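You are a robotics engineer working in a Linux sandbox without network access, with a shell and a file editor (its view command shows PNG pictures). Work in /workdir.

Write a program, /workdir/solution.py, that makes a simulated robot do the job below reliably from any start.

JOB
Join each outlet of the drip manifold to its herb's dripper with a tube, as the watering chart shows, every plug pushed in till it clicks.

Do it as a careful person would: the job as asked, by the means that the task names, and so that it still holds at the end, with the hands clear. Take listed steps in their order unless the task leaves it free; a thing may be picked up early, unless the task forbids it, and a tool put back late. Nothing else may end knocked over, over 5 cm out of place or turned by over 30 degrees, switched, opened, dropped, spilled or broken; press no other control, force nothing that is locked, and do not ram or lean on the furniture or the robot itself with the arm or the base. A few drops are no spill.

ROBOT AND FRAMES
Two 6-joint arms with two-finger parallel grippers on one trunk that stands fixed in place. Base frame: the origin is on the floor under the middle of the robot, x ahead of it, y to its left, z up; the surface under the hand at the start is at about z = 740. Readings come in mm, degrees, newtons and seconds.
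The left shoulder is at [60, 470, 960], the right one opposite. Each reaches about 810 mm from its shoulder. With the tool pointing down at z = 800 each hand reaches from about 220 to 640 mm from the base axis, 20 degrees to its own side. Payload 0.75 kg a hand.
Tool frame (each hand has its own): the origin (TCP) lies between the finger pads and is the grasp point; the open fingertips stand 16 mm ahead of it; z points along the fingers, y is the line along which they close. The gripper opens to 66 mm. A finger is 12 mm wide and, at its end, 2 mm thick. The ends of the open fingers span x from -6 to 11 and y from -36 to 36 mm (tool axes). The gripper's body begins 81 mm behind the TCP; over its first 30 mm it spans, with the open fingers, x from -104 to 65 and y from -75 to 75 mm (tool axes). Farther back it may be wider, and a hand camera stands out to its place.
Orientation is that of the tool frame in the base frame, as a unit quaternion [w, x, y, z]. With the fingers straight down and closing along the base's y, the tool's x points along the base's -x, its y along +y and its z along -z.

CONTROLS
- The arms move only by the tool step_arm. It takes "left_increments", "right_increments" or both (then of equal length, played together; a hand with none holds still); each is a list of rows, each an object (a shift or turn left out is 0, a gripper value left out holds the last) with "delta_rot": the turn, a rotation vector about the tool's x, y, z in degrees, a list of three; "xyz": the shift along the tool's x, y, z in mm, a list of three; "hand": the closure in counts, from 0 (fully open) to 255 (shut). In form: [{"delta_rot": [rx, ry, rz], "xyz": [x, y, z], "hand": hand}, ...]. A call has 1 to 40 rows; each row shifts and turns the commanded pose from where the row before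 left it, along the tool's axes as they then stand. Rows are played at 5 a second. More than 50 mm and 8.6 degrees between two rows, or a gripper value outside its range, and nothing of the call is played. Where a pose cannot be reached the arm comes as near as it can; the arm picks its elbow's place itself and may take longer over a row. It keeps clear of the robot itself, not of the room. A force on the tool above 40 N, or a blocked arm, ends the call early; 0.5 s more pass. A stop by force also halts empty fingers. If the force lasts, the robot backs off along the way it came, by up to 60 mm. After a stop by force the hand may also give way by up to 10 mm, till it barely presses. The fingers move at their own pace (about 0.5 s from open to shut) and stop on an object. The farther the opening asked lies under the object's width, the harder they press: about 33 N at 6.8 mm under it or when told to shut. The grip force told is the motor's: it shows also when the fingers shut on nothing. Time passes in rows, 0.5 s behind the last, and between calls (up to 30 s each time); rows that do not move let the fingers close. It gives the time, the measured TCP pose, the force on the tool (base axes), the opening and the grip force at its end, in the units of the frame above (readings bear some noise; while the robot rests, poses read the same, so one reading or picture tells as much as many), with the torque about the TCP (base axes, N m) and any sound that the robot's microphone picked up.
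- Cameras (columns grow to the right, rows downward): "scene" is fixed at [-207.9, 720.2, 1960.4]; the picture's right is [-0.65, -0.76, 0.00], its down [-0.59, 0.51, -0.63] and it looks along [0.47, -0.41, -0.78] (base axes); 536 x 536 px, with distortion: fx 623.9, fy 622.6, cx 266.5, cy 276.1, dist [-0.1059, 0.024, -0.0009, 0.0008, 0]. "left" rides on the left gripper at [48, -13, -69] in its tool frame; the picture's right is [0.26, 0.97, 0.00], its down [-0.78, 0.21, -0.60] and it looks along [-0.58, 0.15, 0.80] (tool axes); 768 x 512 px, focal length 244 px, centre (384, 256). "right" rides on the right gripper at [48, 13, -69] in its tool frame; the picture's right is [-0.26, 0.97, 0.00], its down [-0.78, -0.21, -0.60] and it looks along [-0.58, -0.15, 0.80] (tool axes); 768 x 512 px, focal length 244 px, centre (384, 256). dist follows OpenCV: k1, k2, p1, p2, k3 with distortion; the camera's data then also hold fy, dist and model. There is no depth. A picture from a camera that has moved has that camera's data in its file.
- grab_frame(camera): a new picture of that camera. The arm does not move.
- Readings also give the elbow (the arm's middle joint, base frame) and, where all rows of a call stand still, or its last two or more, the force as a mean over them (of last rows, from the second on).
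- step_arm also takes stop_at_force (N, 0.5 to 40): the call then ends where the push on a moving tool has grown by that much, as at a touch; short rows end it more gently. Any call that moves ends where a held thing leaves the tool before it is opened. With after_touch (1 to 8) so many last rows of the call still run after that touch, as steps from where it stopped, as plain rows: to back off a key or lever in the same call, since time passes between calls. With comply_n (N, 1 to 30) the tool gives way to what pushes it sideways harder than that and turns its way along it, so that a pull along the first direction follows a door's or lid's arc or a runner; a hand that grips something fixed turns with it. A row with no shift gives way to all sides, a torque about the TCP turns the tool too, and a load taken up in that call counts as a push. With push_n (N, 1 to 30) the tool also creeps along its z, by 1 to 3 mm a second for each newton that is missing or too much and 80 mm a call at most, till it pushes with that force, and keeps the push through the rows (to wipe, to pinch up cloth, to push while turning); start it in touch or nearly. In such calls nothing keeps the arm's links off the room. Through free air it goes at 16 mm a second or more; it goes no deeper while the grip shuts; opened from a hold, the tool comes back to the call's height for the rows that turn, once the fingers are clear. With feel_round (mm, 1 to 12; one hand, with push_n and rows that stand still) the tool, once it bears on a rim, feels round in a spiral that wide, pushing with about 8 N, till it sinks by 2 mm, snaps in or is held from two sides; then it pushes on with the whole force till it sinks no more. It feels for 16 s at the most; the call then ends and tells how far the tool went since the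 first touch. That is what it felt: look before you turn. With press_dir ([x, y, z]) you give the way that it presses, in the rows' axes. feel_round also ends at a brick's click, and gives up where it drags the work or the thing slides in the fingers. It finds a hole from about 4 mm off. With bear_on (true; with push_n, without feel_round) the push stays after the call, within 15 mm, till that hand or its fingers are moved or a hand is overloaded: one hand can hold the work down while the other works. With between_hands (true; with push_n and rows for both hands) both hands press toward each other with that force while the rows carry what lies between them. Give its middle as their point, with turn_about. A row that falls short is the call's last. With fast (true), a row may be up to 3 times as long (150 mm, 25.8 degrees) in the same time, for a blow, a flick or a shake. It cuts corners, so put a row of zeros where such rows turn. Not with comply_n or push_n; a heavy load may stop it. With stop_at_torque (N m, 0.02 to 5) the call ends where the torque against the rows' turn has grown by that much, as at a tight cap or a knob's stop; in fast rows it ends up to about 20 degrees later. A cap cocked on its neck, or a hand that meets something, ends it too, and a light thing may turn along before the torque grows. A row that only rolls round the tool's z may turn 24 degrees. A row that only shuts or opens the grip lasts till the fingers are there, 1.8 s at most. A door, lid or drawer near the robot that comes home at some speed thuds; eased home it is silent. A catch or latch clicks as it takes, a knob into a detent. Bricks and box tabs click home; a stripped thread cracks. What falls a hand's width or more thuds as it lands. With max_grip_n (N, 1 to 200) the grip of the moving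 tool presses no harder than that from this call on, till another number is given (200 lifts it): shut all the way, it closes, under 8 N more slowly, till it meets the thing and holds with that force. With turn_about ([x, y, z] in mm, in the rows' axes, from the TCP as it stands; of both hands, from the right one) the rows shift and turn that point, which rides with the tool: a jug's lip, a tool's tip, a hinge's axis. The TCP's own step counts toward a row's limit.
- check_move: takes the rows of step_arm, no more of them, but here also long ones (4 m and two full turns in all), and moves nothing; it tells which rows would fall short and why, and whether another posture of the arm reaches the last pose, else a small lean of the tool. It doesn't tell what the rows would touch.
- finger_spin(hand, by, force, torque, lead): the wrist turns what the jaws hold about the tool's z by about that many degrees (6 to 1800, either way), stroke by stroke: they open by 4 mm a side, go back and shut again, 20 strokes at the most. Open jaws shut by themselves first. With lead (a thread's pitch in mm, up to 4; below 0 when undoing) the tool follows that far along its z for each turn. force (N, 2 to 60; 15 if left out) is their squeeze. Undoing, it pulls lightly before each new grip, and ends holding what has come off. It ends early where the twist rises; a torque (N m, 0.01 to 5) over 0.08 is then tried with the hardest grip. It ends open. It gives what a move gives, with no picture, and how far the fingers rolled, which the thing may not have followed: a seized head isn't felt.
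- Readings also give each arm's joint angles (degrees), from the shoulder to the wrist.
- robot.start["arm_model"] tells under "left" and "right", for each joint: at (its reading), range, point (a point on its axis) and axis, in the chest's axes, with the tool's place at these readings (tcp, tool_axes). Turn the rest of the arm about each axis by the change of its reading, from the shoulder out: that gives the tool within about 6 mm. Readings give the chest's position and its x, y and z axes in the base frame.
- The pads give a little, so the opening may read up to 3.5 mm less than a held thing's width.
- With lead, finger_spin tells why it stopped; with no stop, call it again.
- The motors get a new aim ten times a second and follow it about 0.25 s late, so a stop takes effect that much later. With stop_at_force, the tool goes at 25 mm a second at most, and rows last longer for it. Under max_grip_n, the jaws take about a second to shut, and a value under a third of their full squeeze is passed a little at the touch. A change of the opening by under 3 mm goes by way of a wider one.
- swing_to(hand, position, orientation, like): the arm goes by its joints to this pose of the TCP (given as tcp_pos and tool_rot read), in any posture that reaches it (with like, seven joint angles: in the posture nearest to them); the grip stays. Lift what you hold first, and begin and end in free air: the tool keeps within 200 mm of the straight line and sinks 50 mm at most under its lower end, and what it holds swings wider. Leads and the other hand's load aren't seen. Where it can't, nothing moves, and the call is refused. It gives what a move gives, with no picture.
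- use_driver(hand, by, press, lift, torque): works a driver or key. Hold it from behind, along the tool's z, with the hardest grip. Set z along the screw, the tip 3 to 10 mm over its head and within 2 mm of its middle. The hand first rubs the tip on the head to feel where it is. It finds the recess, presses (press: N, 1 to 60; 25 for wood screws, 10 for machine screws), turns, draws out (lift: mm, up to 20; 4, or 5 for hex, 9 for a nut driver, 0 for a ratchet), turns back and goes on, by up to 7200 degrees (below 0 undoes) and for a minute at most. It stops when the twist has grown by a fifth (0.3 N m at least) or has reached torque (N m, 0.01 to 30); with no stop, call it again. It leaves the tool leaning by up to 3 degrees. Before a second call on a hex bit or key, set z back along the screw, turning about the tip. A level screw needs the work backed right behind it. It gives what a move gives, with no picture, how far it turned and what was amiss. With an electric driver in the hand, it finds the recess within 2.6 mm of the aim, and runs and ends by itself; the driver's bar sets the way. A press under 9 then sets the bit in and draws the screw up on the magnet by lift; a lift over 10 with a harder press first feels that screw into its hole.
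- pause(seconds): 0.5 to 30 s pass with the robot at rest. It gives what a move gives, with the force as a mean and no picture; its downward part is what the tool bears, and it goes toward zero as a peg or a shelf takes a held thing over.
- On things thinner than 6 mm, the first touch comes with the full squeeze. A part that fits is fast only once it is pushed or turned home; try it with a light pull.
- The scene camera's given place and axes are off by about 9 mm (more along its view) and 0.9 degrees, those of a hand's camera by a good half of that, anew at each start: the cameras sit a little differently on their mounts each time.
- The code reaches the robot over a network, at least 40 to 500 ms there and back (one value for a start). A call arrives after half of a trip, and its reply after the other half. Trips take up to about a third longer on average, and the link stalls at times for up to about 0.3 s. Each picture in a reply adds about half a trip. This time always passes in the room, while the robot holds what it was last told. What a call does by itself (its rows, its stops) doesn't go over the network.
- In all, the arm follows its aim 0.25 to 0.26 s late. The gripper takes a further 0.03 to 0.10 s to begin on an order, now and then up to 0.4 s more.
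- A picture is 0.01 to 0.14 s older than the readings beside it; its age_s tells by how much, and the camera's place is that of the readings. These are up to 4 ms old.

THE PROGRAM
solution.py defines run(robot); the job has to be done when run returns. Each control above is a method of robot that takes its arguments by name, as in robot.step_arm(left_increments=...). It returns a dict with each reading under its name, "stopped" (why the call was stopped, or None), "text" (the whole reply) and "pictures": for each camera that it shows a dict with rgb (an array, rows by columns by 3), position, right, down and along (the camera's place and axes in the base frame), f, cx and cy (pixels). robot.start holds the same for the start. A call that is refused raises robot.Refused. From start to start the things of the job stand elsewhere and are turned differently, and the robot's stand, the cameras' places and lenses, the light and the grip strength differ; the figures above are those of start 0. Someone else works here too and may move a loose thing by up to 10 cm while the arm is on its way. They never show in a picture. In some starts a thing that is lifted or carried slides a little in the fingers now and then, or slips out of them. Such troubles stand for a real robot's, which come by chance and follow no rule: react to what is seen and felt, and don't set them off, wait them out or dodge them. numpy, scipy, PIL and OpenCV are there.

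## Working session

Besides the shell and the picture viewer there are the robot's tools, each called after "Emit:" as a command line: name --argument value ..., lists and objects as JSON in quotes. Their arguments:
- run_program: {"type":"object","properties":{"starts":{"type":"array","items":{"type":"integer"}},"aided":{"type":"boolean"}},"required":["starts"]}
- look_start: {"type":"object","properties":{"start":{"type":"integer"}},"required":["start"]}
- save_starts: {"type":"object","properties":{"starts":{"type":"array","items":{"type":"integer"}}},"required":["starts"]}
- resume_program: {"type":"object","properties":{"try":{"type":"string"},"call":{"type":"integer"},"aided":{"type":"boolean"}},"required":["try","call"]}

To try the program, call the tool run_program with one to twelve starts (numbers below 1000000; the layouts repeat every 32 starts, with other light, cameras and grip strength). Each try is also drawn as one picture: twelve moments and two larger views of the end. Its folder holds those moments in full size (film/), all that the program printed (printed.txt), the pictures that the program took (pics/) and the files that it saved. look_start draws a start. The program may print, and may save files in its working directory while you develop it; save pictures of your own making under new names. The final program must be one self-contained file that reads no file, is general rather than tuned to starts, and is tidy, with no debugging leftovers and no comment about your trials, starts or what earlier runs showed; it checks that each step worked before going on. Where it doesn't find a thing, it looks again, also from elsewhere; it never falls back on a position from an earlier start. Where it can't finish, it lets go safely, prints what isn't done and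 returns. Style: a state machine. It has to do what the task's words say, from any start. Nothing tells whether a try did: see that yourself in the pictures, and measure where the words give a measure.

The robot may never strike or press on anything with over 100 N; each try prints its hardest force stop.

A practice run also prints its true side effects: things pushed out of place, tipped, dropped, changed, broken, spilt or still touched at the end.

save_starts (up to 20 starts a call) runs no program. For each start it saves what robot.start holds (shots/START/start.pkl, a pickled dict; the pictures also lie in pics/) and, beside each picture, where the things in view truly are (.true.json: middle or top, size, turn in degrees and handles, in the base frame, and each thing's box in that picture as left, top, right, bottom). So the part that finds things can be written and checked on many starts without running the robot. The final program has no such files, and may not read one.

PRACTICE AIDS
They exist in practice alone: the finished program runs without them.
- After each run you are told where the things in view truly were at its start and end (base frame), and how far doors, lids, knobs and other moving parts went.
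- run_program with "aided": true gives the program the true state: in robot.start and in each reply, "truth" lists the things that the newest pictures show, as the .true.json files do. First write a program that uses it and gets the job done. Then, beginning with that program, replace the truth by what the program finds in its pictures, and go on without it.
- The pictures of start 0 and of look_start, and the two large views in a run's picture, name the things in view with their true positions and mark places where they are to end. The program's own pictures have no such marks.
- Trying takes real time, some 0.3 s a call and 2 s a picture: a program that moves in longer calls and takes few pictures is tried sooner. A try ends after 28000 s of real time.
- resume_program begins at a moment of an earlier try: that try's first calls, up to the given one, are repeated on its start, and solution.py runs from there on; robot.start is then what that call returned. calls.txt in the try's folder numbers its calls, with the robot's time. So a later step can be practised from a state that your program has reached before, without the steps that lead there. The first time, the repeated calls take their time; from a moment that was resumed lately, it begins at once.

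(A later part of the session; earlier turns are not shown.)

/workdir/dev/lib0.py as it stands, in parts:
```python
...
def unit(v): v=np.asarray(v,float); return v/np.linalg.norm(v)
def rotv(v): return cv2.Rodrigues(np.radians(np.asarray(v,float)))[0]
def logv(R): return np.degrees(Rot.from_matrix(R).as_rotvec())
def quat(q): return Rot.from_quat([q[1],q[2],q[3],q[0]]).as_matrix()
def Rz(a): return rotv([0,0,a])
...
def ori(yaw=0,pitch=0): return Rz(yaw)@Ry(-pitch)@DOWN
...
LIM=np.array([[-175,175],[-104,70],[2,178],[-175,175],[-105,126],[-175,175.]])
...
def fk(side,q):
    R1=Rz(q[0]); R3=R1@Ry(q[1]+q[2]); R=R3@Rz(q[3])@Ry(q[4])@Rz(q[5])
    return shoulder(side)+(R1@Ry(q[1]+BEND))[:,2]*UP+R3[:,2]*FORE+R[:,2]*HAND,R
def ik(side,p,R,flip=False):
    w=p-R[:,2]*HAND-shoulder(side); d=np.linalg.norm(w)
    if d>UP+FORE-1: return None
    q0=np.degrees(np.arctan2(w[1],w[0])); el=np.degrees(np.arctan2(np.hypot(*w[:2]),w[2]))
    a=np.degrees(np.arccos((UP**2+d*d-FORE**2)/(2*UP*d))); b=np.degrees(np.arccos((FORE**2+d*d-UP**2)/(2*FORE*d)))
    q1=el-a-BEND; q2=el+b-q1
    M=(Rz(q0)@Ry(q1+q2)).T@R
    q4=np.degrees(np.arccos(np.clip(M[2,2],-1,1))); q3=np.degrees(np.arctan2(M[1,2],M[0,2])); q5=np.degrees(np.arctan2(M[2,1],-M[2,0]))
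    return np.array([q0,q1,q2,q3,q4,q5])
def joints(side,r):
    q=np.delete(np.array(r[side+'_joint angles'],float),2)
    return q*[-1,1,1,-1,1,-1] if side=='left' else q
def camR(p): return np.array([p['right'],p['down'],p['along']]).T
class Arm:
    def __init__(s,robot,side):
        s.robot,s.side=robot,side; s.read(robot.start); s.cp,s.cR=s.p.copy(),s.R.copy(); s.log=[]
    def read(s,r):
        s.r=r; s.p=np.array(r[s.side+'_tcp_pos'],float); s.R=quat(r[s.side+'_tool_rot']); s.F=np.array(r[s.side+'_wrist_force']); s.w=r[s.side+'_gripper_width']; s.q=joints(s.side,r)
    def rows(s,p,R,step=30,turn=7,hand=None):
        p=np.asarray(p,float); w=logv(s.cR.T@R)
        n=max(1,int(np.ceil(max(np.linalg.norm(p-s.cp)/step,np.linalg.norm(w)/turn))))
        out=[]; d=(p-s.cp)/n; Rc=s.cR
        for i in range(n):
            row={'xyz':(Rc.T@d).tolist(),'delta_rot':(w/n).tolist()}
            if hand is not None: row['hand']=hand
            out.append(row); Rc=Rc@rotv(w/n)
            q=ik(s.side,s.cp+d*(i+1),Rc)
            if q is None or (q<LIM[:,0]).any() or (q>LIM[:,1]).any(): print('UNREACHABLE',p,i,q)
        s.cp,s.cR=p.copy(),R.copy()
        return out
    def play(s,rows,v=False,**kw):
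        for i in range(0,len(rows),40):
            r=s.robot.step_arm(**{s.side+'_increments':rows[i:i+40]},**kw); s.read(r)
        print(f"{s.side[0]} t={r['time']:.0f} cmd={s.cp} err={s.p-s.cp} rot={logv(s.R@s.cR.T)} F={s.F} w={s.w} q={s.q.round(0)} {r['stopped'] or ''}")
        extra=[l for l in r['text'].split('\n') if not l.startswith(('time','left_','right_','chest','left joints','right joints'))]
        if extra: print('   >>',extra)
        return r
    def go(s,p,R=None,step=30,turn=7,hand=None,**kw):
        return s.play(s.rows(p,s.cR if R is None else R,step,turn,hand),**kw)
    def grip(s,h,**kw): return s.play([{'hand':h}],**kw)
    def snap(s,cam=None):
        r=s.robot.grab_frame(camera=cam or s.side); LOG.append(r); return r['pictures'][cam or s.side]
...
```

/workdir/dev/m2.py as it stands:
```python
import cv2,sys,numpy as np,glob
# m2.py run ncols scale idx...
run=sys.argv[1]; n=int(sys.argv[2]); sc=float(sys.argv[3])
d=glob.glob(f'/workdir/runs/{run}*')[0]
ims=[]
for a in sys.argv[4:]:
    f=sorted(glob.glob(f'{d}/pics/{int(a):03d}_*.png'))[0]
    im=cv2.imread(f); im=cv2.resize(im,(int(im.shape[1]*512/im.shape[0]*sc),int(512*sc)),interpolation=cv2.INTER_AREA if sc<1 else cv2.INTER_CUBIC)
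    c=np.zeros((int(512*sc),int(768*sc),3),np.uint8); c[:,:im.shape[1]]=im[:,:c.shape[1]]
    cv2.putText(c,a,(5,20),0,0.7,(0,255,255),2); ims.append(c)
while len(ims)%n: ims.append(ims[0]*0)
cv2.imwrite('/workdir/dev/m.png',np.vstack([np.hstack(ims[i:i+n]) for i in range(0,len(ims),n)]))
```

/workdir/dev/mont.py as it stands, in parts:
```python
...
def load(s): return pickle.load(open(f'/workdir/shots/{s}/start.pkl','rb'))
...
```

View /workdir/dev/m.png

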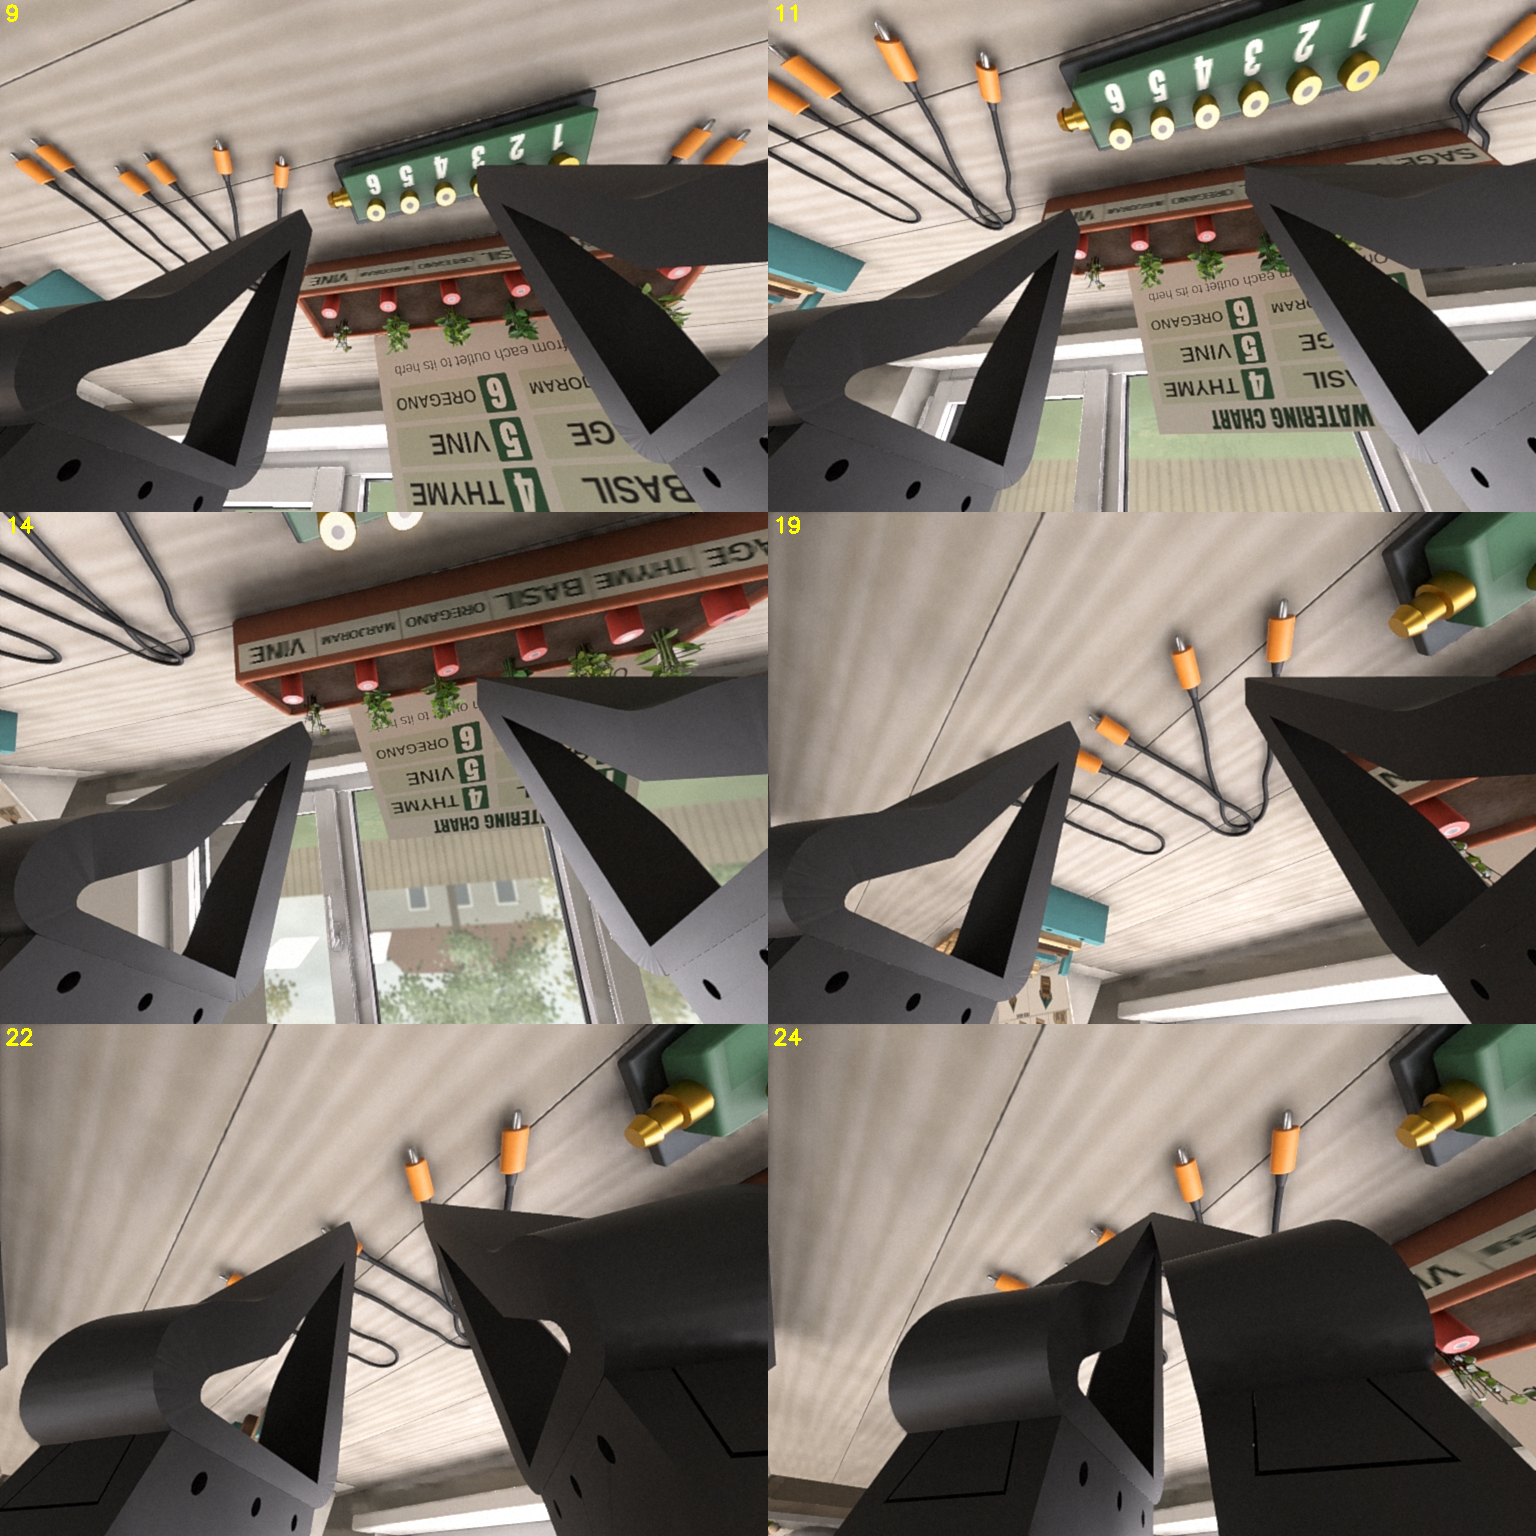

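```bash
cd /workdir; python3 dev/m2.py 005 2 1 8 17 20 27
```

```text
(no output)
```

View /workdir/dev/m.png

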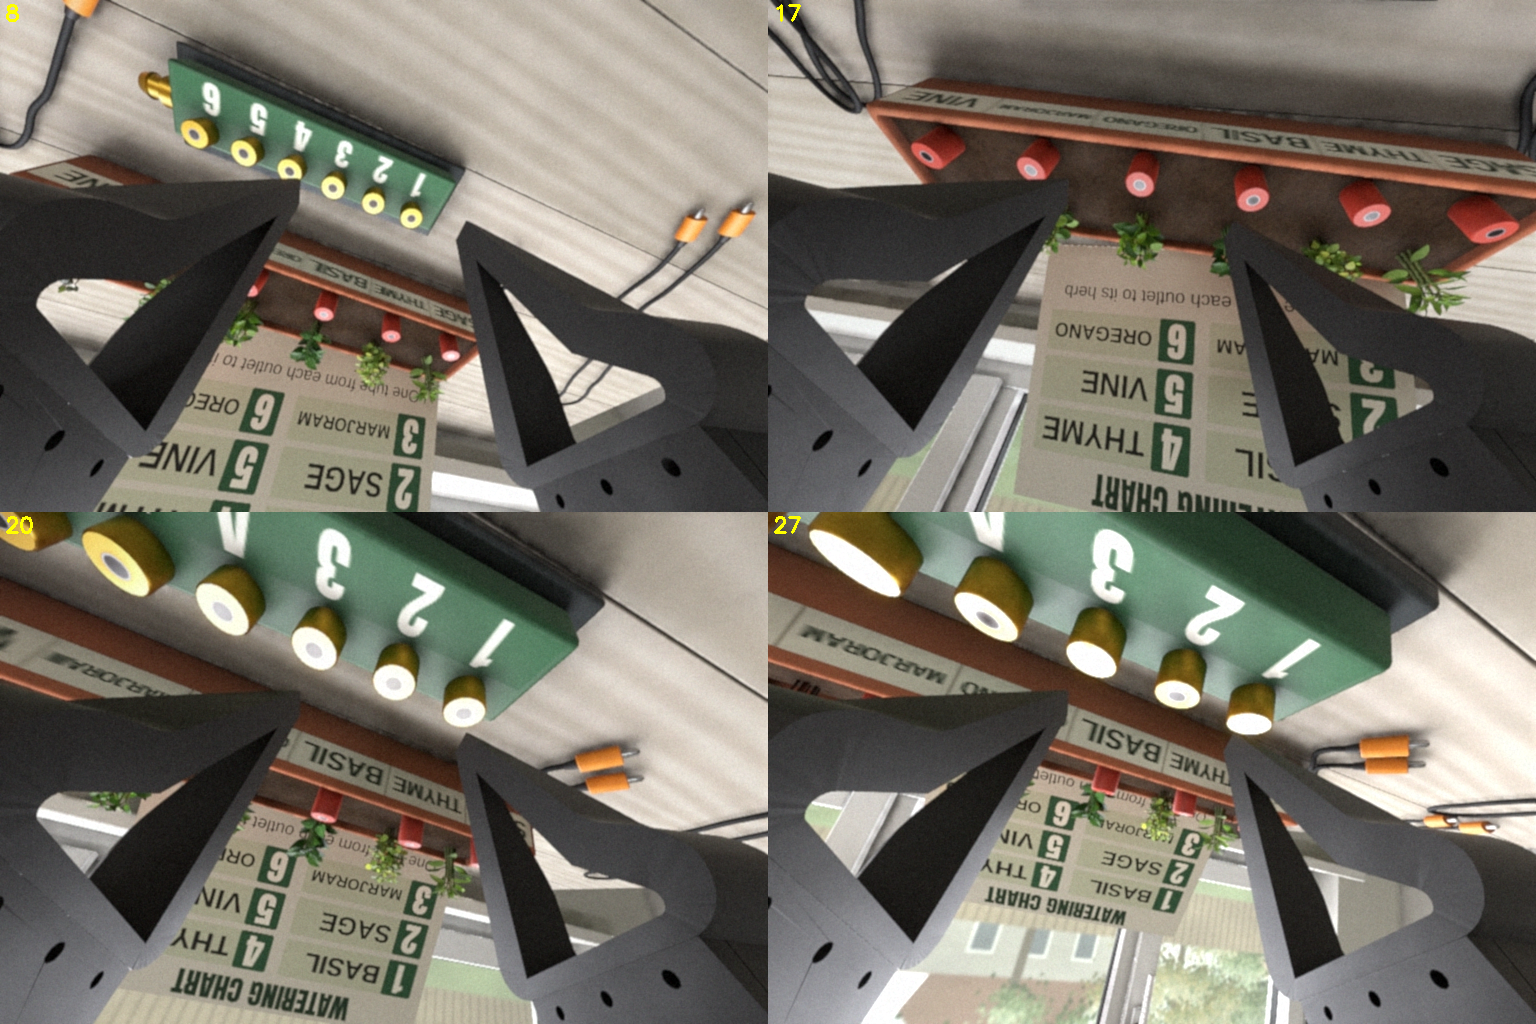

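```bash
cd /workdir; cat > dev/ba0.py <<'E'
exec(open('dev/lib0.py').read())
log=pickle.load(open('runs/005_start0/log.pkl','rb'))
views=[]
for r in log:
    for c,p in r['pictures'].items():
        if c=='scene': continue
        views.append(dict(side=c,q=joints(c,r),p=np.array(r[c+'_tcp_pos']),R=quat(r[c+'_tool_rot']),pic=p,truth=r.get('truth')))
print(len(views), type(views[3]['truth']), (views[3]['truth'].keys() if isinstance(views[3]['truth'],dict) else views[3]['truth'][:2]))
def holes(rgb):
    im=cv2.GaussianBlur(rgb.astype(np.float32),(0,0),0.7); r,g,b=im[...,0],im[...,1],im[...,2]
    out=[]
    for kind,m in (('o',(np.minimum(r,g)-b>22)&(r>g*0.98)&(g>0.68*r)),('d',(r-np.maximum(g,b)>45)&(abs(g-b)<0.13*r))):
        cs,h=cv2.findContours(m.astype(np.uint8),cv2.RETR_CCOMP,cv2.CHAIN_APPROX_NONE)
        for c,hh in zip(cs,h[0] if h is not None else []):
            if hh[3]>=0 and len(c)>=10 and cv2.contourArea(c)<900:
                e=cv2.fitEllipse(c); a=np.pi*e[1][0]*e[1][1]/4
                if abs(a/cv2.contourArea(c)-1)<0.08: out.append((kind,np.array(e[0]),e[1]))
    return out
for i,v in enumerate(views):
    v['holes']=holes(v['pic']['rgb']); p=v['pic']; o=''
    for k,u,ax in v['holes']:
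        d=camR(p)@np.r_[(u-[p['cx'],p['cy']])/p['f'],1]; z=785 if k=='o' else 805
        X=p['position']+d*(z-p['position'][2])/d[2]; o+=f' {k}{X[0]:.0f},{X[1]:.0f}'
    print(i,v['side'][0],o)
pickle.dump(views,open('dev/views0.pkl','wb'))
E
python3 dev/ba0.py | cut -c1-600
```

```text
Traceback (most recent call last):
  File "/workdir/dev/ba0.py", line 7, in <module>
    views.append(dict(side=c,q=joints(c,r),p=np.array(r[c+'_tcp_pos']),R=quat(r[c+'_tool_rot']),pic=p,truth=r.get('truth')))
                               ~~~~~~^^^^^
  File "<string>", line 29, in joints
KeyError: 'left_joint angles'
```

```bash
cd /workdir; python3 - <<'E'
import pickle
log=pickle.load(open('runs/005_start0/log.pkl','rb'))
r=log[3]; print(r.keys(), r['text']); print({k:v for k,v in r['pictures']['left'].items() if k!='rgb'}); t=r['truth']; print(type(t), str(t)[:700])
E
grep -c . runs/005_start0/printed.txt; head -3 runs/005_start0/printed.txt
```

```text
dict_keys(['stopped', 'text', 'taken', 'truth', 'pictures']) taken
{'position': array([353.5, 110.7, 967.9]), 'right': array([-0.255 ,  0.967 ,  0.0078]), 'down': array([0.7737, 0.1992, 0.6015]), 'along': array([ 0.5801,  0.1594, -0.7989]), 'f': 243.9, 'cx': 384.0, 'cy': 256.0, 'age_s': 0.077}
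<class 'list'> [{'name': 'drip tube', 'centre': [558.0, 322.0, 743.0], 'corners': [[476.0, 274.0, 747.0], [481.0, 272.0, 746.0], [632.0, 343.0, 742.0], [618.0, 367.0, 742.0]], 'top_z': 747.0}, {'name': 'tube plug', 'centre': [476.0, 317.0, 747.0], 'size': [14.0, 14.0, 42.0], 'yaw': -117.0, 'tilt': 90, 'foot_top_z': [740.0, 754.0]}, {'name': 'tube plug', 'centre': [459.0, 283.0, 747.0], 'size': [14.0, 14.0, 42.0], 'yaw': -117.0, 'tilt': 90, 'foot_top_z': [740.0, 754.0]}, {'name': 'drip tube', 'centre': [441.0, 471.0, 743.0], 'corners': [[348.0, 462.0, 747.0], [368.0, 430.0, 747.0], [522.0, 475.0, 742.0], [514.0, 499.0, 742.0]], 'top_z': 747.0}, {'name': 'tube plug', 'centre': [332.0, 452.0, 747.0], 'size': 
29
r t=3 cmd=[ 300. -300. 1000.] err=[0.3 1.1 0.4] rot=[ 0.6 -0.3 -0.2] F=[2.9 1.3 0.7] w=65.9 q=[ 35. -11. 114.   0.  77.  35.] 
l t=4 cmd=[420. 330. 930.] err=[ 1.9  2.  -2. ] rot=[0.2 0.5 0.1] F=[ 5.3 -0.8 -1. ] w=65.9 q=[-21.  10. 102.  -0.  68. -21.] 
l t=6 cmd=[400. 200. 900.] err=[-1.   3.8 -1.1] rot=[ 0.3  0.  -0.1] F=[-2.6  3.7 -0.5] w=65.9 q=[-38.  20.  94.   0.  66. -38.] 
```

```bash
cd /workdir; python3 - <<'E'
s=open('dev/ba0.py').read()
a=s.index('views=[]'); b=s.index('def holes')
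s=s[:a]+'''views=[]
def orth(M):
    u,_,v=np.linalg.svd(M); return u@v
mount={}
for c in ('left','right'):
    p=log[0]['pictures'][c]; R=quat(log[0][c+'_tool_rot']); mount[c]=(R.T@(p['position']-log[0][c+'_tcp_pos']),R.T@orth(camR(p)))
for r in log:
    for c,p in r['pictures'].items():
        if c=='scene': continue
        R=orth(camR(p))@mount[c][1].T; t=p['position']-R@mount[c][0]
        views.append(dict(side=c,q=ik(c,t,R),p=t,R=R,pic=p,truth=r.get('truth'),mount=mount[c]))
'''+s[b:]
open('dev/ba0.py','w').write(s)
E
python3 dev/ba0.py | cut -c1-200
```

```text
0 r  o424,-7 o424,27 o424,62 d529,-97 d535,-24 d542,52 d563,289
1 l  o407,177 d526,188 d513,120 d500,54
2 l  o1496,34 o407,170 o403,139 o399,109
3 l  o632,-41 o428,159 o423,127 o419,95 o414,64 o409,34 o405,4 d577,248 d558,172
4 l  o442,159 o437,125 o433,92 o428,59 o423,27 o418,-4 d598,261 d578,179 d559,102
5 l  o454,167 o449,131 o444,96 o439,61 o434,28 o430,-4 d599,197 d577,113 d556,36
6 l  o440,167 o435,133 o431,101 d573,188 d553,111 d518,-25
7 l  o1820,305 o1709,-97 o886,213 o429,172 o426,139 o422,107 o419,76 o415,46 d553,185
8 l  d606,302 d585,208 d567,124 d550,47 d535,-23 d520,-87
9 l  o104,211 o867,334 o423,36 d641,201 d586,102
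10 l  o425,5 o396,5
11 l  o-423,502
12 l  o-59,205 o3647,1712 o-672,-34 o450,125
13 l  o203,167 d582,190 d555,114
14 l  o-14126,1865 d574,190 d549,119
15 l  o218,75 o-103,-63 o-165,688 o843,293 d539,-25 d560,43 d586,128
16 l  o1062,144
17 l  d542,168 d555,244
18 l  o603,7 o411,137 o415,169 d538,172
19 l  o344,434
20 r 
21 r  d552,-20 d572,148
22 r  o1507,52 o916,220 d540,-31
23 r  o434,157 o433,120
24 r  o169,-92 o714,332 o434,172 o433,132 o433,93 d564,55 d554,-32
25 r 
26 r  o711,110 o672,70 o441,32 o440,-7
```

```bash
cd /workdir; cat > dev/ba1.py <<'E'
exec(open('dev/lib0.py').read())
np.set_printoptions(precision=2)
views=pickle.load(open('dev/views0.pkl','rb'))
import json
for i,c in ((0,'right'),(1,'left')): views[i]['truth']=json.load(open(f'shots/0/pics/000_{c}.true.json'))['things']
def cam(v,x,dv=None):
    a=x[:12] if v['side']=='left' else x[12:24]
    p,R=fk(v['side'],v['q']+a[:6]); C=R@rotv(a[9:12])@v['mount'][1]; t=p+R@(v['mount'][0]+a[6:9])
    if dv is not None: C=rotv(dv[:3])@C; t=t+dv[3:]
    return t,C
def proj(t,C,P):
    Q=(P-t)@C; return Q[...,:2]/Q[...,2:]*243.9+[384,256]
for v in views:
    th=[x for x in v['truth'] if x['name']=='tube plug' and 'box' in x]
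    th=[x for x in th if x['box'][0]>2 and x['box'][1]>2 and x['box'][2]<765 and x['box'][3]<509]
    v['U']=np.array([x['box'] for x in th]).reshape(-1,4)
    P=[]
    for x in th:
        R=Rz(x['yaw']+90); P.append([x['centre']+R@[a,b,c] for a in (-21,21) for b in (-7,7) for c in (-7,7)])
    v['P']=np.array(P).reshape(-1,8,3)
def rplug(v,t,C):
    if not len(v['U']): return np.zeros(0)
    u=proj(t,C,v['P']); return ((u.min(1)+u.max(1))/2-(v['U'][:,:2]+v['U'][:,2:]+0)/2).ravel()
pri=np.tile([1,1,1,3,3,3,4,4,4,.5,.5,.5],2)
r=least_squares(lambda x:np.r_[np.concatenate([rplug(v,*cam(v,x)) for v in views]),x/pri],np.zeros(24),loss='soft_l1')
x=r.x; print(x.reshape(2,12),np.sqrt(np.mean(r.fun**2)))
L=np.array([[437-4*i,165-32*i,785] for i in range(6)]+[[560-6*i,250-68*i,805] for i in range(6)],float)
for it,gate in enumerate((22,14,8)):
    for v in views:
        t,C=cam(v,x); v['obs']=[]
        for k,u,ax in v['holes']:
            idx=range(6) if k=='o' else range(6,12); d=unit(C@np.r_[(u-[384,256])/243.9,1])
            e=[np.linalg.norm(np.cross(L[j]-t,d)) for j in idx]; j=idx[int(np.argmin(e))]
            if min(e)<gate and (L[j]-t)@d>0: v['obs'].append((j,u))
    def res(z,dv=False):
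        x=z[:24]; L=z[24:60].reshape(-1,3); o=[x/pri]
        for i,v in enumerate(views):
            d=z[60+6*i:66+6*i] if dv else None
            t,C=cam(v,x,d); o.append(rplug(v,t,C)*0.6)
            if v['obs']: o.append((proj(t,C,L[[j for j,_ in v['obs']]])-[u for _,u in v['obs']]).ravel()*2)
            if dv: o.append(d/[1,1,1,2,2,2])
        return np.concatenate(o)
    r=least_squares(res,np.r_[x,L.ravel()],loss='soft_l1'); x=r.x[:24]; L=r.x[24:].reshape(-1,3); print(np.sqrt(np.mean(r.fun**2)),sum(len(v['obs']) for v in views))
r=least_squares(lambda z:res(z,True),np.r_[r.x,np.zeros(6*len(views))],loss='soft_l1',max_nfev=25); print(np.sqrt(np.mean(r.fun**2)))
x=r.x[:24]; L=r.x[24:60].reshape(-1,3); print(x.reshape(2,12)); print(L); print(np.linalg.norm(np.diff(L,axis=0),axis=1))
for i,v in enumerate(views):
    d=r.x[60+6*i:66+6*i]; print(i,v['side'][0],len(v['U']),len(v['obs']),d,v['q'].round(0)); v['cam']=cam(v,x,d)
pickle.dump((views,x,L),open('dev/views1.pkl','wb'))
E
time python3 dev/ba1.py
```

```text
[[ 0.18 -0.23 -0.2  -1.89 -1.09 -6.83  0.12 -0.27 -0.26  0.04 -0.02 -0.07]
 [ 0.13  0.16 -0.15 -3.24  0.45  0.51 -1.23  2.94 -0.89  0.13 -0.01 -0.02]] 0.7627694785040149
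21.969157891015062 78
0.9636950763852691 76
0.9638235146837391 76
0.3498181351203305
[[ 0.12 -0.44  0.39 -2.04 -1.84 -6.41 -1.6   1.8  -4.11  0.36  0.23 -0.09]
 [-0.01  0.09 -0.32 -2.3   0.55  0.05 -3.48  0.22  0.99  0.14 -0.08 -0.01]]
[[   436.92    151.13    789.8 ]
 [   437.2     117.19    789.57]
 [   437.54     83.14    789.36]
 [   437.6      83.21    789.48]
 [ -2469.74 -29150.18 -33959.34]
 [   438.36     15.24    789.06]
 [   556.04    255.01    819.4 ]
 [   552.85    183.01    819.  ]
 [   549.86    110.95    818.74]
 [   546.76     38.98    818.38]
 [   543.45    -33.19    818.07]
 [  9235.38 -17543.7  -12876.14]]
[   33.94    34.05     0.15 45503.01 45459.1    268.81    72.07    72.11    72.04    72.25 23868.37]
0 r 6 4 [-0.54 -0.16  0.04 -0.25  1.1  -0.69] [58. 43. 43. -0. 95. 57.]
1 l 6 4 [ 0.15  0.01  0.46 -0.6   0.04  1.34] [-17.  12.  81.  -0.  88. -17.]
2 l 0 3 [-0.01 -0.12 -0.02  0.12 -0.04  0.04] [-21.  10. 103.   0.  67. -21.]
3 l 0 6 [-0.04 -0.04  0.13 -0.17 -0.3   0.04] [-38.  20.  94.   0.  66. -38.]
4 l 0 7 [-0.09 -0.04  0.06 -0.03 -0.14 -0.27] [-46.  30.  78.   0.  73. -46.]
5 l 0 7 [-0.17  0.14 -0.04  0.5   0.28 -0.08] [-51.  37.  65.   9.  72. -54.]
6 l 0 6 [ 0.08 -0.02  0.07 -0.09 -0.28 -0.2 ] [-41.  35.  75.   8.  64. -45.]
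7 l 0 6 [ 0.11  0.15  0.16  0.36  0.1  -0.27] [-32.  36.  69.   0.  75. -12.]
8 l 0 6 [-0.03  0.12  0.09  0.38 -0.02 -0.63] [-44.  50.  45.   7.  72. -25.]
9 l 0 3 [-0.28  0.35 -0.29 -0.15  0.74  0.48] [-50.  33.  92.  29.  42. -69.]
10 l 0 0 [0. 0. 0. 0. 0. 0.] [-50.  35.  92.  24.  27. -39.]
11 l 0 0 [-0.  0.  0. -0. -0. -0.] [-46.  30. 110.  84.   6. -89.]
12 l 0 1 [-0.01 -0.1  -0.07  0.17 -0.14  0.18] [ -56.   36.   96.   60.   43. -101.]
13 l 0 2 [-0.05 -0.04 -0.27 -0.28 -0.34  0.25] [-38.  29.  98.  30.  17. -37.]
14 l 0 2 [-0.05  0.14 -0.24 -0.9  -0.    0.23] [-40.  28.  99.  56.  36. -84.]
15 l 0 3 [-0.03 -0.08 -0.14  0.4   0.07 -0.12] [-45.  42.  74.  14.  25. -19.]
16 l 0 0 [ 0.  0.  0.  0.  0. -0.] [-38.  23. 101.  23.  56. -83.]
17 l 0 2 [ 0.11  0.29  0.14 -0.24  0.25 -0.24] [-26.  35.  81.   1.  89.   1.]
18 l 0 3 [-0.05  0.25 -0.    0.03 -0.36  0.22] [-25.  23.  99.   1.  63.  61.]
19 l 0 0 [ 0.  0.  0.  0. -0.  0.] [-14.  10. 116.   2.  57. -77.]
20 r 0 0 [ 0.  0. -0.  0. -0.  0.] [ 37.   7. 112.   0.  60.  37.]
21 r 0 2 [-0.47  0.1  -0.08 -0.03 -0.36 -0.08] [49. 31. 79.  0. 70. 49.]
22 r 0 1 [-0.01  0.   -0.02 -0.   -0.02  0.  ] [ 58.  39.  68. -14.  58.  45.]
23 r 0 2 [ 0.01 -0.08 -0.03  0.16 -0.11  0.11] [ 58.  42.  81. -47.  18.  59.]
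24 r 0 5 [ 0.09  0.44  0.23  0.68 -0.06  0.6 ] [ 49.  41.  79. -20.  18.  26.]
25 r 0 0 [ 0.  0.  0.  0. -0. -0.] [31. 32. 89. 19. 71. 52.]
26 r 0 1 [ 0.49 -0.03  0.13 -0.08  0.17  0.31] [ 38.  25.  98.   0.  58. -41.]
real	0m20.885s
user	0m29.181s
sys	0m0.125s
```

```bash
cd /workdir; python3 - <<'E'
s=open('dev/lib0.py').read()
a=s.index('class Arm')
s=s[:a]+'''
OUT=open('out.txt','w') if __name__!='__main__' else None
def say(*a): print(*a,file=OUT,flush=True)
OFF={'left':np.array([0.12,-0.44,0.39,-2.04,-1.84,-6.41]),'right':np.array([0,0.1,-0.3,-2.3,0.55,0.05])}
class Arm:
    def __init__(s,robot,side):
        s.robot,s.side=robot,side; s.off=OFF[side]; s.read(robot.start); s.cq=s.q.copy()
    def read(s,r):
        s.r=r; s.mp=np.array(r[s.side+'_tcp_pos'],float); s.mR=quat(r[s.side+'_tool_rot']); s.F=np.array(r[s.side+'_wrist_force']); s.M=np.array(r[s.side+'_moment']); s.w=r[s.side+'_gripper_width']
        s.q=ik(s.side,s.mp,s.mR)
        if s.q is None or abs(s.q[4])<10: s.q=joints(s.side,r)
        s.p,s.R=fk(s.side,s.q+s.off)
    def rows(s,q,step=30,turn=7,hand=None):
        n=1
        while True:
            P=[fk(s.side,s.cq+(q-s.cq)*i/n) for i in range(n+1)]
            out=[{'xyz':(a[1].T@(b[0]-a[0])).tolist(),'delta_rot':logv(a[1].T@b[1]).tolist()} for a,b in zip(P,P[1:])]
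            k=max(max(np.linalg.norm(o['xyz'])/step,np.linalg.norm(o['delta_rot'])/turn) for o in out); k=max(k,np.abs(q-s.cq).max()/n/9)
            if k<=1: break
            n=max(n+1,int(n*k))
        if hand is not None:
            for o in out: o['hand']=hand
        s.cq=q.copy(); return out
    def play(s,rows,**kw):
        for i in range(0,len(rows),40):
            r=s.robot.step_arm(**{s.side+'_increments':rows[i:i+40]},**kw); s.read(r)
        DATA.append((s.side,s.cq.copy(),s.q.copy(),s.F,s.M,r.get(s.side+'_mean force')))
        say(f"{s.side[0]} t={r['time']:.0f} p={s.p} lag={(s.cq-s.q).round(2).tolist()} F={s.F} w={s.w} q={s.q.round(0)} {r['stopped'] or ''}")
        extra=[l for l in r['text'].split('\\n') if not l.startswith(('time','left_','right_','chest','left joints','right joints'))]
        if extra: say('   >>',extra)
        return r
    def solve(s,p,R):
        q=ik(s.side,np.array(p,float),R)
        assert q is not None and (q>LIM[:,0]).all() and (q<LIM[:,1]).all(),(p,q)
        return q-s.off
    def go(s,p,R,step=30,turn=7,hand=None,**kw):
        return s.play(s.rows(s.solve(p,R),step,turn,hand),**kw)
    def fine(s,p,R,n=4):
        q=s.solve(p,R)
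        for i in range(n):
            s.play(s.rows(s.cq+(q-s.q)))
    def grip(s,h,**kw): return s.play([{'hand':h}],**kw)
    def snap(s,cam=None):
        r=s.robot.grab_frame(camera=cam or s.side); r['reading']=s.r; LOG.append(r); say('snap',len(LOG)-1,cam or s.side); return r['pictures'][cam or s.side]
    def plugs(s,near):
        t=[t for t in LOG[-1]['truth'] if t['name']=='tube plug']; t.sort(key=lambda t:np.linalg.norm(np.array(t['centre'])-near))
        say('   truth',[(t['centre'],t['yaw'],t['tilt']) for t in t[:2]])
LOG=[]; DATA=[]
def dump(): pickle.dump((LOG,DATA),open('log.pkl','wb'))
'''
open('dev/lib0.py','w').write(s)
E
cat > dev/e1.py <<'E'
def run(robot):
    R=Arm(robot,'right'); L=Arm(robot,'left')
    R.go([300,-300,1000],ori())
    L.go([400,200,900],ori(-10,20))
    L.go([430,100,880],ori(-10,50))
    for d,n in ((1,8),(-1,14),(1,14),(-1,8)):
        for i in range(n): L.play(L.rows(L.cq+d*np.array([.15,-.15,.2,.4,.4,.4])))
    L.go([400,300,920],ori(0,10))
    u=np.array([np.cos(np.radians(33)),np.sin(np.radians(33)),0]); c=np.array([352,420,747.])
    G=ori(33,-40); tcp=c-G@[-1.7,0,12.4]
    L.go(tcp+[0,0,80],G,hand=140); L.snap()
    L.go(tcp+[0,0,20],G); L.fine(tcp+[0,0,15],G,2); L.snap()
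    L.go(tcp+[0,0,-8],G,step=3,stop_at_force=6); L.snap()
    dump()
E
cat dev/lib0.py dev/e1.py > solution.py
```

```text
(no output)
```

Emit:
run_program --starts '[0]' --aided true

```text
start 0: the program ran to its end; ended at 62 s after 56 calls; force stops 0; side effects: none; picture: runs/006_start0/film.png
truly, at the start (base frame, mm): drip tube middle [558.0, 322.0, 743.0]; tube plug middle [476.0, 317.0, 747.0], turned -117.0 degrees; tube plug middle [459.0, 283.0, 747.0], turned -117.0 degrees; drip tube middle [441.0, 471.0, 743.0]; tube plug middle [332.0, 452.0, 747.0], turned -57.0 degrees; tube plug middle [352.0, 420.0, 747.0], turned -57.0 degrees; drip tube middle [617.0, 572.0, 743.0]; tube plug middle [512.0, 543.0, 747.0], turned -64.0 degrees; tube plug middle [528.0, 509.0, 747.0], turned -64.0 degrees; drip tube middle [470.0, -190.0, 743.0]; tube plug middle [391.0, -111.0, 747.0], turned -124.0 degrees; tube plug middle [362.0, -163.0, 747.0], turned -116.0 degrees; drip tube middle [465.0, -244.0, 745.0]; tube plug middle [357.0, -236.0, 747.0], turned -85.0 degrees; tube plug middle [359.0, -277.0, 747.0], turned -80.0 degrees; drip tube middle [426.0, -341.0, 743.0]
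truly, at the end (base frame, mm): drip tube middle [558.0, 322.0, 743.0]; tube plug middle [459.0, 283.0, 747.0], turned -117.0 degrees; drip tube middle [441.0, 471.0, 743.0]; tube plug middle [332.0, 452.0, 747.0], turned -57.0 degrees; tube plug middle [352.0, 420.0, 747.0], turned -57.0 degrees; drip tube middle [617.0, 572.0, 743.0]; tube plug middle [512.0, 543.0, 747.0], turned -64.0 degrees; tube plug middle [528.0, 509.0, 747.0], turned -64.0 degrees; drip tube middle [470.0, -190.0, 743.0]; tube plug middle [391.0, -111.0, 747.0], turned -124.0 degrees; tube plug middle [362.0, -163.0, 747.0], turned -116.0 degrees; drip tube middle [465.0, -244.0, 745.0]; tube plug middle [357.0, -236.0, 747.0], turned -85.0 degrees; tube plug middle [359.0, -277.0, 747.0], turned -80.0 degrees; drip tube middle [426.0, -341.0, 743.0]; tube plug middle [317.0, -336.0, 747.0], turned -83.0 degrees
```

```bash
cd /workdir; d=runs/006_start0; head -3 $d/out.txt; tail -12 $d/out.txt; python3 - <<'E'
import pickle,numpy as np,cv2
LOG,D=pickle.load(open('/workdir/runs/006_start0/log.pkl','rb'))
D=D[2:47]
cq=np.array([d[1] for d in D]); q=np.array([d[2] for d in D])
im=np.full((600,1200,3),255,np.uint8)
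for j in range(6):
    x0,y0=200+400*(j%3),150+300*(j//3); sc=[100,100,80,40,40,40][j]
    cv2.line(im,(x0-140,y0+140),(x0+140,y0-140),(200,200,200))
    P=np.c_[x0+(cq[:,j]-cq[0,j])*sc,y0-(q[:,j]-cq[0,j])*sc].astype(int)
    for i in range(len(P)-1):
        cv2.line(im,tuple(map(int,P[i])),tuple(map(int,P[i+1])),(0,0,255) if 8<=i<22 or i>=36 else (255,0,0)); cv2.circle(im,tuple(map(int,P[i])),2,(0,0,0),-1)
    cv2.putText(im,f'j{j} lag {(cq-q)[:,j].min():.2f}..{(cq-q)[:,j].max():.2f}',(x0-180,y0-120),0,0.6,(0,0,0))
cv2.imwrite('/workdir/dev/m1.png',im)
E
ls $d/pics | grep png | tr '\n' ' '
```

```text
r t=3 p=[ 298.3 -298.4 1000.2] lag=[-0.05, 0.25, -0.22, -0.59, 0.2, 0.22] F=[2.8 1.8 0.9] w=65.9 q=[ 35. -11. 114.   3.  77.  35.] 
l t=5 p=[404.4 201.2 903.5] lag=[-0.31, -0.06, 0.77, -0.46, -0.62, -0.01] F=[ 1.9 -0.4  0.6] w=65.9 q=[-43.  12. 108.  18.  46. -37.] 
l t=8 p=[431.5 104.8 878. ] lag=[-0.26, -0.13, -0.17, 0.26, -0.62, -0.49] F=[-2.2  4.   1. ] w=65.9 q=[ -57.   26.  106.   78.   38. -101.] 
l t=49 p=[433.9 109.2 879. ] lag=[-0.51, -0.0, -0.56, -0.53, -0.33, -0.41] F=[-0.3  2.6 -0.1] w=65.9 q=[ -57.   25.  106.   79.   38. -101.] 
l t=50 p=[432.3 105.5 879.6] lag=[-0.34, 0.09, -0.47, -0.72, -0.56, -0.04] F=[-1.3  3.   1.7] w=65.9 q=[ -57.   25.  106.   79.   38. -101.] 
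l t=53 p=[402.3 297.3 917.1] lag=[0.47, -0.81, 0.4, -0.69, 0.38, 0.65] F=[ 4.1 -2.1 -1.1] w=65.9 q=[-30.   6. 112.   9.  56. -27.] 
l t=55 p=[357.  420.4 839.4] lag=[0.56, 0.77, -0.55, 0.13, 0.58, 0.15] F=[-3.9 -0.1  1. ] w=30.0 q=[  3.  27. 107. -17.  84. -15.] 
snap 0 left
l t=57 p=[358.1 419.9 781.3] lag=[0.55, 0.52, 0.03, 0.23, -0.4, 0.14] F=[-3.7 -0.5  1.6] w=30.0 q=[  3.  36. 106. -17.  77. -12.] 
l t=58 p=[358.7 423.1 772.4] lag=[0.55, 0.63, -0.04, 0.46, -0.03, -0.06] F=[-1.6 -1.1  1.7] w=30.0 q=[  3.  37. 106. -18.  75. -11.] 
l t=59 p=[356.7 423.4 771. ] lag=[0.58, 0.45, -0.18, 0.5, 0.22, -0.25] F=[-3.7 -1.   1.3] w=30.0 q=[  3.  37. 107. -17.  75. -11.] 
snap 1 left
l t=62 p=[358.4 422.6 756.4] lag=[-0.0, 0.93, -0.05, 0.24, -0.9, 0.18] F=[1.1 0.8 1.4] w=30.3 q=[  3.  39. 106. -18.  74. -11.] stopped in row 7 (left hand): the force on the tool changed by as much as was asked; the commanded pose now lies on the row's line, as far along as the tool got
   >> ["stopped in row 7 (left hand): the force on the tool changed by as much as was asked; the commanded pose now lies on the row's line, as far along as the tool got"]
snap 2 left
000_left.png 000_right.png 000_scene.png 059_left.png 064_left.png 066_left.png 
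```

View /workdir/dev/m1.png

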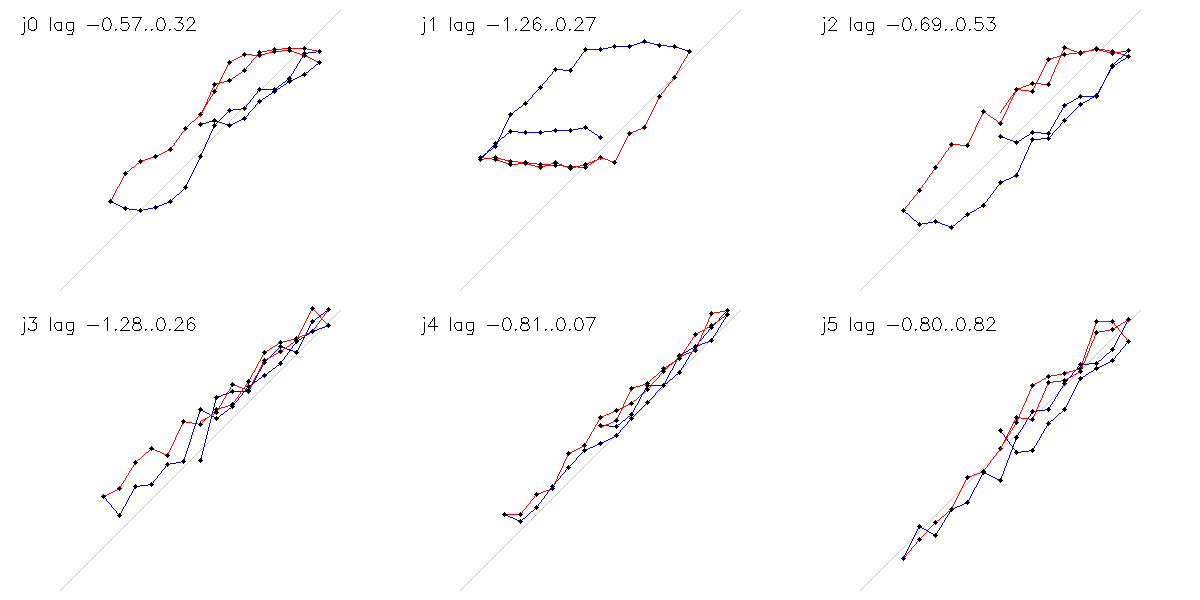

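```bash
cd /workdir; python3 - <<'E'
s=open('dev/lib0.py').read()
s=s.replace("r.get(s.side+'_mean force')))","r.get(s.side+'_mean force'),joints(s.side,r)))")
s=s.replace("""        if extra: say('   >>',extra)""","""        extra=[e for e in extra if e!=r['stopped']]
        if extra: say('   >>',extra)
        if r['stopped']: s.cq=s.q.copy()""")
open('dev/lib0.py','w').write(s)
E
cat > dev/e1.py <<'E'
def run(robot):
    R=Arm(robot,'right'); L=Arm(robot,'left')
    L.grip(255); L.snap()
    G=ori(33,-40)
    L.go(L.p+[0,0,60],G); L.snap(); L.plugs(L.p); L.snap('scene')
    L.go([380,380,950],ori(20,0)); L.snap('scene')
    R.go([300,-30,900],ori(60,60));
    L.go([400,300,980],ori(0,50)); L.snap(); L.plugs(L.p); L.snap('scene'); R.snap()
    L.go([440,200,900],ori(0,50)); L.snap(); L.plugs(L.p); L.snap('scene'); R.snap()
    dump()
E
cat dev/lib0.py dev/e1.py > solution.py; tail -3 runs/006_start0/calls.txt
```

```text
54 59.1 s grab_frame
55 61.6 s step_arm
56 61.9 s grab_frame
```

Emit:
resume_program --try "006_start0" --call 55 --aided true

```text
start 0: the program crashed; ended at 68 s after 7 calls; force stops 0; side effects: dl tube1 b is still touched; picture: runs/007_start0/film.png
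truly, at the start (base frame, mm): drip tube middle [558.0, 322.0, 743.0]; tube plug middle [476.0, 317.0, 747.0], turned -117.0 degrees; tube plug middle [459.0, 283.0, 747.0], turned -117.0 degrees; drip tube middle [441.0, 471.0, 743.0]; tube plug middle [332.0, 452.0, 747.0], turned -57.0 degrees; tube plug middle [352.0, 420.0, 747.0], turned -57.0 degrees; drip tube middle [617.0, 572.0, 743.0]; tube plug middle [512.0, 543.0, 747.0], turned -64.0 degrees; tube plug middle [528.0, 509.0, 747.0], turned -64.0 degrees; drip tube middle [470.0, -190.0, 743.0]; tube plug middle [391.0, -111.0, 747.0], turned -124.0 degrees; tube plug middle [362.0, -163.0, 747.0], turned -116.0 degrees; drip tube middle [465.0, -244.0, 745.0]; tube plug middle [357.0, -236.0, 747.0], turned -85.0 degrees; tube plug middle [359.0, -277.0, 747.0], turned -80.0 degrees; drip tube middle [426.0, -341.0, 743.0]
truly, at the end (base frame, mm): drip tube middle [558.0, 322.0, 743.0]; tube plug middle [476.0, 317.0, 747.0], turned -117.0 degrees; tube plug middle [459.0, 283.0, 747.0], turned -117.0 degrees; drip tube middle [506.0, 398.0, 909.0]; tube plug middle [524.0, 442.0, 761.0], turned -160.0 degrees; tube plug middle [378.0, 386.0, 938.0], turned -69.0 degrees; drip tube middle [617.0, 572.0, 743.0]; tube plug middle [512.0, 543.0, 747.0], turned -64.0 degrees; tube plug middle [528.0, 509.0, 747.0], turned -64.0 degrees; drip tube middle [470.0, -190.0, 743.0]; tube plug middle [391.0, -111.0, 747.0], turned -124.0 degrees; tube plug middle [362.0, -163.0, 747.0], turned -116.0 degrees; drip tube middle [465.0, -244.0, 745.0]; tube plug middle [357.0, -236.0, 747.0], turned -85.0 degrees; tube plug middle [359.0, -277.0, 747.0], turned -80.0 degrees; drip tube middle [426.0, -341.0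, 743.0]
Traceback (most recent call last):
  File "solution.py", line 89, in run
    R.go([300,-30,900],ori(60,60));
    ~~~~^^^^^^^^^^^^^^^^^^^^^^^^^^
  File "solution.py", line 70, in go
    return s.play(s.rows(s.solve(p,R),step,turn,hand),**kw)
                         ~~~~~~~^^^^^
  File "solution.py", line 67, in solve
    assert q is not None and (q>LIM[:,0]).all() and (q<LIM[:,1]).all(),(p,q)
           ^^^^^^^^^^^^^^^^^^^^^^^^^^^^^^^^^^^^^^^^^^^^^^^^^^^^^^^^^^^
AssertionError: ([300, -30, 900], array([  62.1,   15.7,  125.2, -174.8,   20.9,  176.2]))
```

```bash
cd /workdir; python3 - <<'E'
s=open('dev/lib0.py').read()
s=s.replace("def ik(side,p,R,flip=False):","def ik(side,p,R,near=None):")
s=s.replace("    return np.array([q0,q1,q2,q3,q4,q5])","""    a=np.array([q0,q1,q2,q3,q4,q5]); b=np.array([q0,q1,q2,q3%360-180,-q4,q5%360-180])
    if near is not None and abs(b[3]-near[3])<abs(a[3]-near[3]): return b
    return a""")
s=s.replace("s.q=ik(s.side,s.mp,s.mR)","s.q=ik(s.side,s.mp,s.mR,joints(s.side,r))")
s=s.replace("q=ik(s.side,np.array(p,float),R)","q=ik(s.side,np.array(p,float),R,s.cq*0.5)")
open('dev/lib0.py','w').write(s)
E
sed -i 's/R.go(\[300,-30,900\],ori(60,60));/R.go([300,-100,900],ori(30,30)); R.go([330,-30,880],ori(75,50))/' dev/e1.py; cat dev/lib0.py dev/e1.py > solution.py
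```

```text
(no output)
```

Emit:
resume_program --try "006_start0" --call 55 --aided true

```text
start 0: the program ran to its end; ended at 80 s after 17 calls; force stops 0; side effects: dl tube1 b is still touched; picture: runs/008_start0/film.png
truly, at the start (base frame, mm): drip tube middle [558.0, 322.0, 743.0]; tube plug middle [476.0, 317.0, 747.0], turned -117.0 degrees; tube plug middle [459.0, 283.0, 747.0], turned -117.0 degrees; drip tube middle [441.0, 471.0, 743.0]; tube plug middle [332.0, 452.0, 747.0], turned -57.0 degrees; tube plug middle [352.0, 420.0, 747.0], turned -57.0 degrees; drip tube middle [617.0, 572.0, 743.0]; tube plug middle [512.0, 543.0, 747.0], turned -64.0 degrees; tube plug middle [528.0, 509.0, 747.0], turned -64.0 degrees; drip tube middle [470.0, -190.0, 743.0]; tube plug middle [391.0, -111.0, 747.0], turned -124.0 degrees; tube plug middle [362.0, -163.0, 747.0], turned -116.0 degrees; drip tube middle [465.0, -244.0, 745.0]; tube plug middle [357.0, -236.0, 747.0], turned -85.0 degrees; tube plug middle [359.0, -277.0, 747.0], turned -80.0 degrees; drip tube middle [426.0, -341.0, 743.0]
truly, at the end (base frame, mm): drip tube middle [558.0, 322.0, 743.0]; tube plug middle [476.0, 317.0, 747.0], turned -117.0 degrees; tube plug middle [459.0, 283.0, 747.0], turned -117.0 degrees; drip tube middle [519.0, 194.0, 884.0]; tube plug middle [498.0, 268.0, 760.0], turned -158.0 degrees; tube plug middle [440.0, 207.0, 895.0], turned -89.0 degrees; drip tube middle [617.0, 572.0, 743.0]; tube plug middle [512.0, 543.0, 747.0], turned -64.0 degrees; tube plug middle [528.0, 509.0, 747.0], turned -64.0 degrees; drip tube middle [470.0, -190.0, 743.0]; tube plug middle [391.0, -111.0, 747.0], turned -124.0 degrees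; tube plug middle [362.0, -163.0, 747.0], turned -116.0 degrees; drip tube middle [465.0, -244.0, 745.0]; tube plug middle [359.0, -277.0, 747.0], turned -80.0 degrees; drip tube middle [426.0, -341.0, 743.0]; tube plug middle [317.0, -336.0, 747.0], turned -83.0 degrees
```

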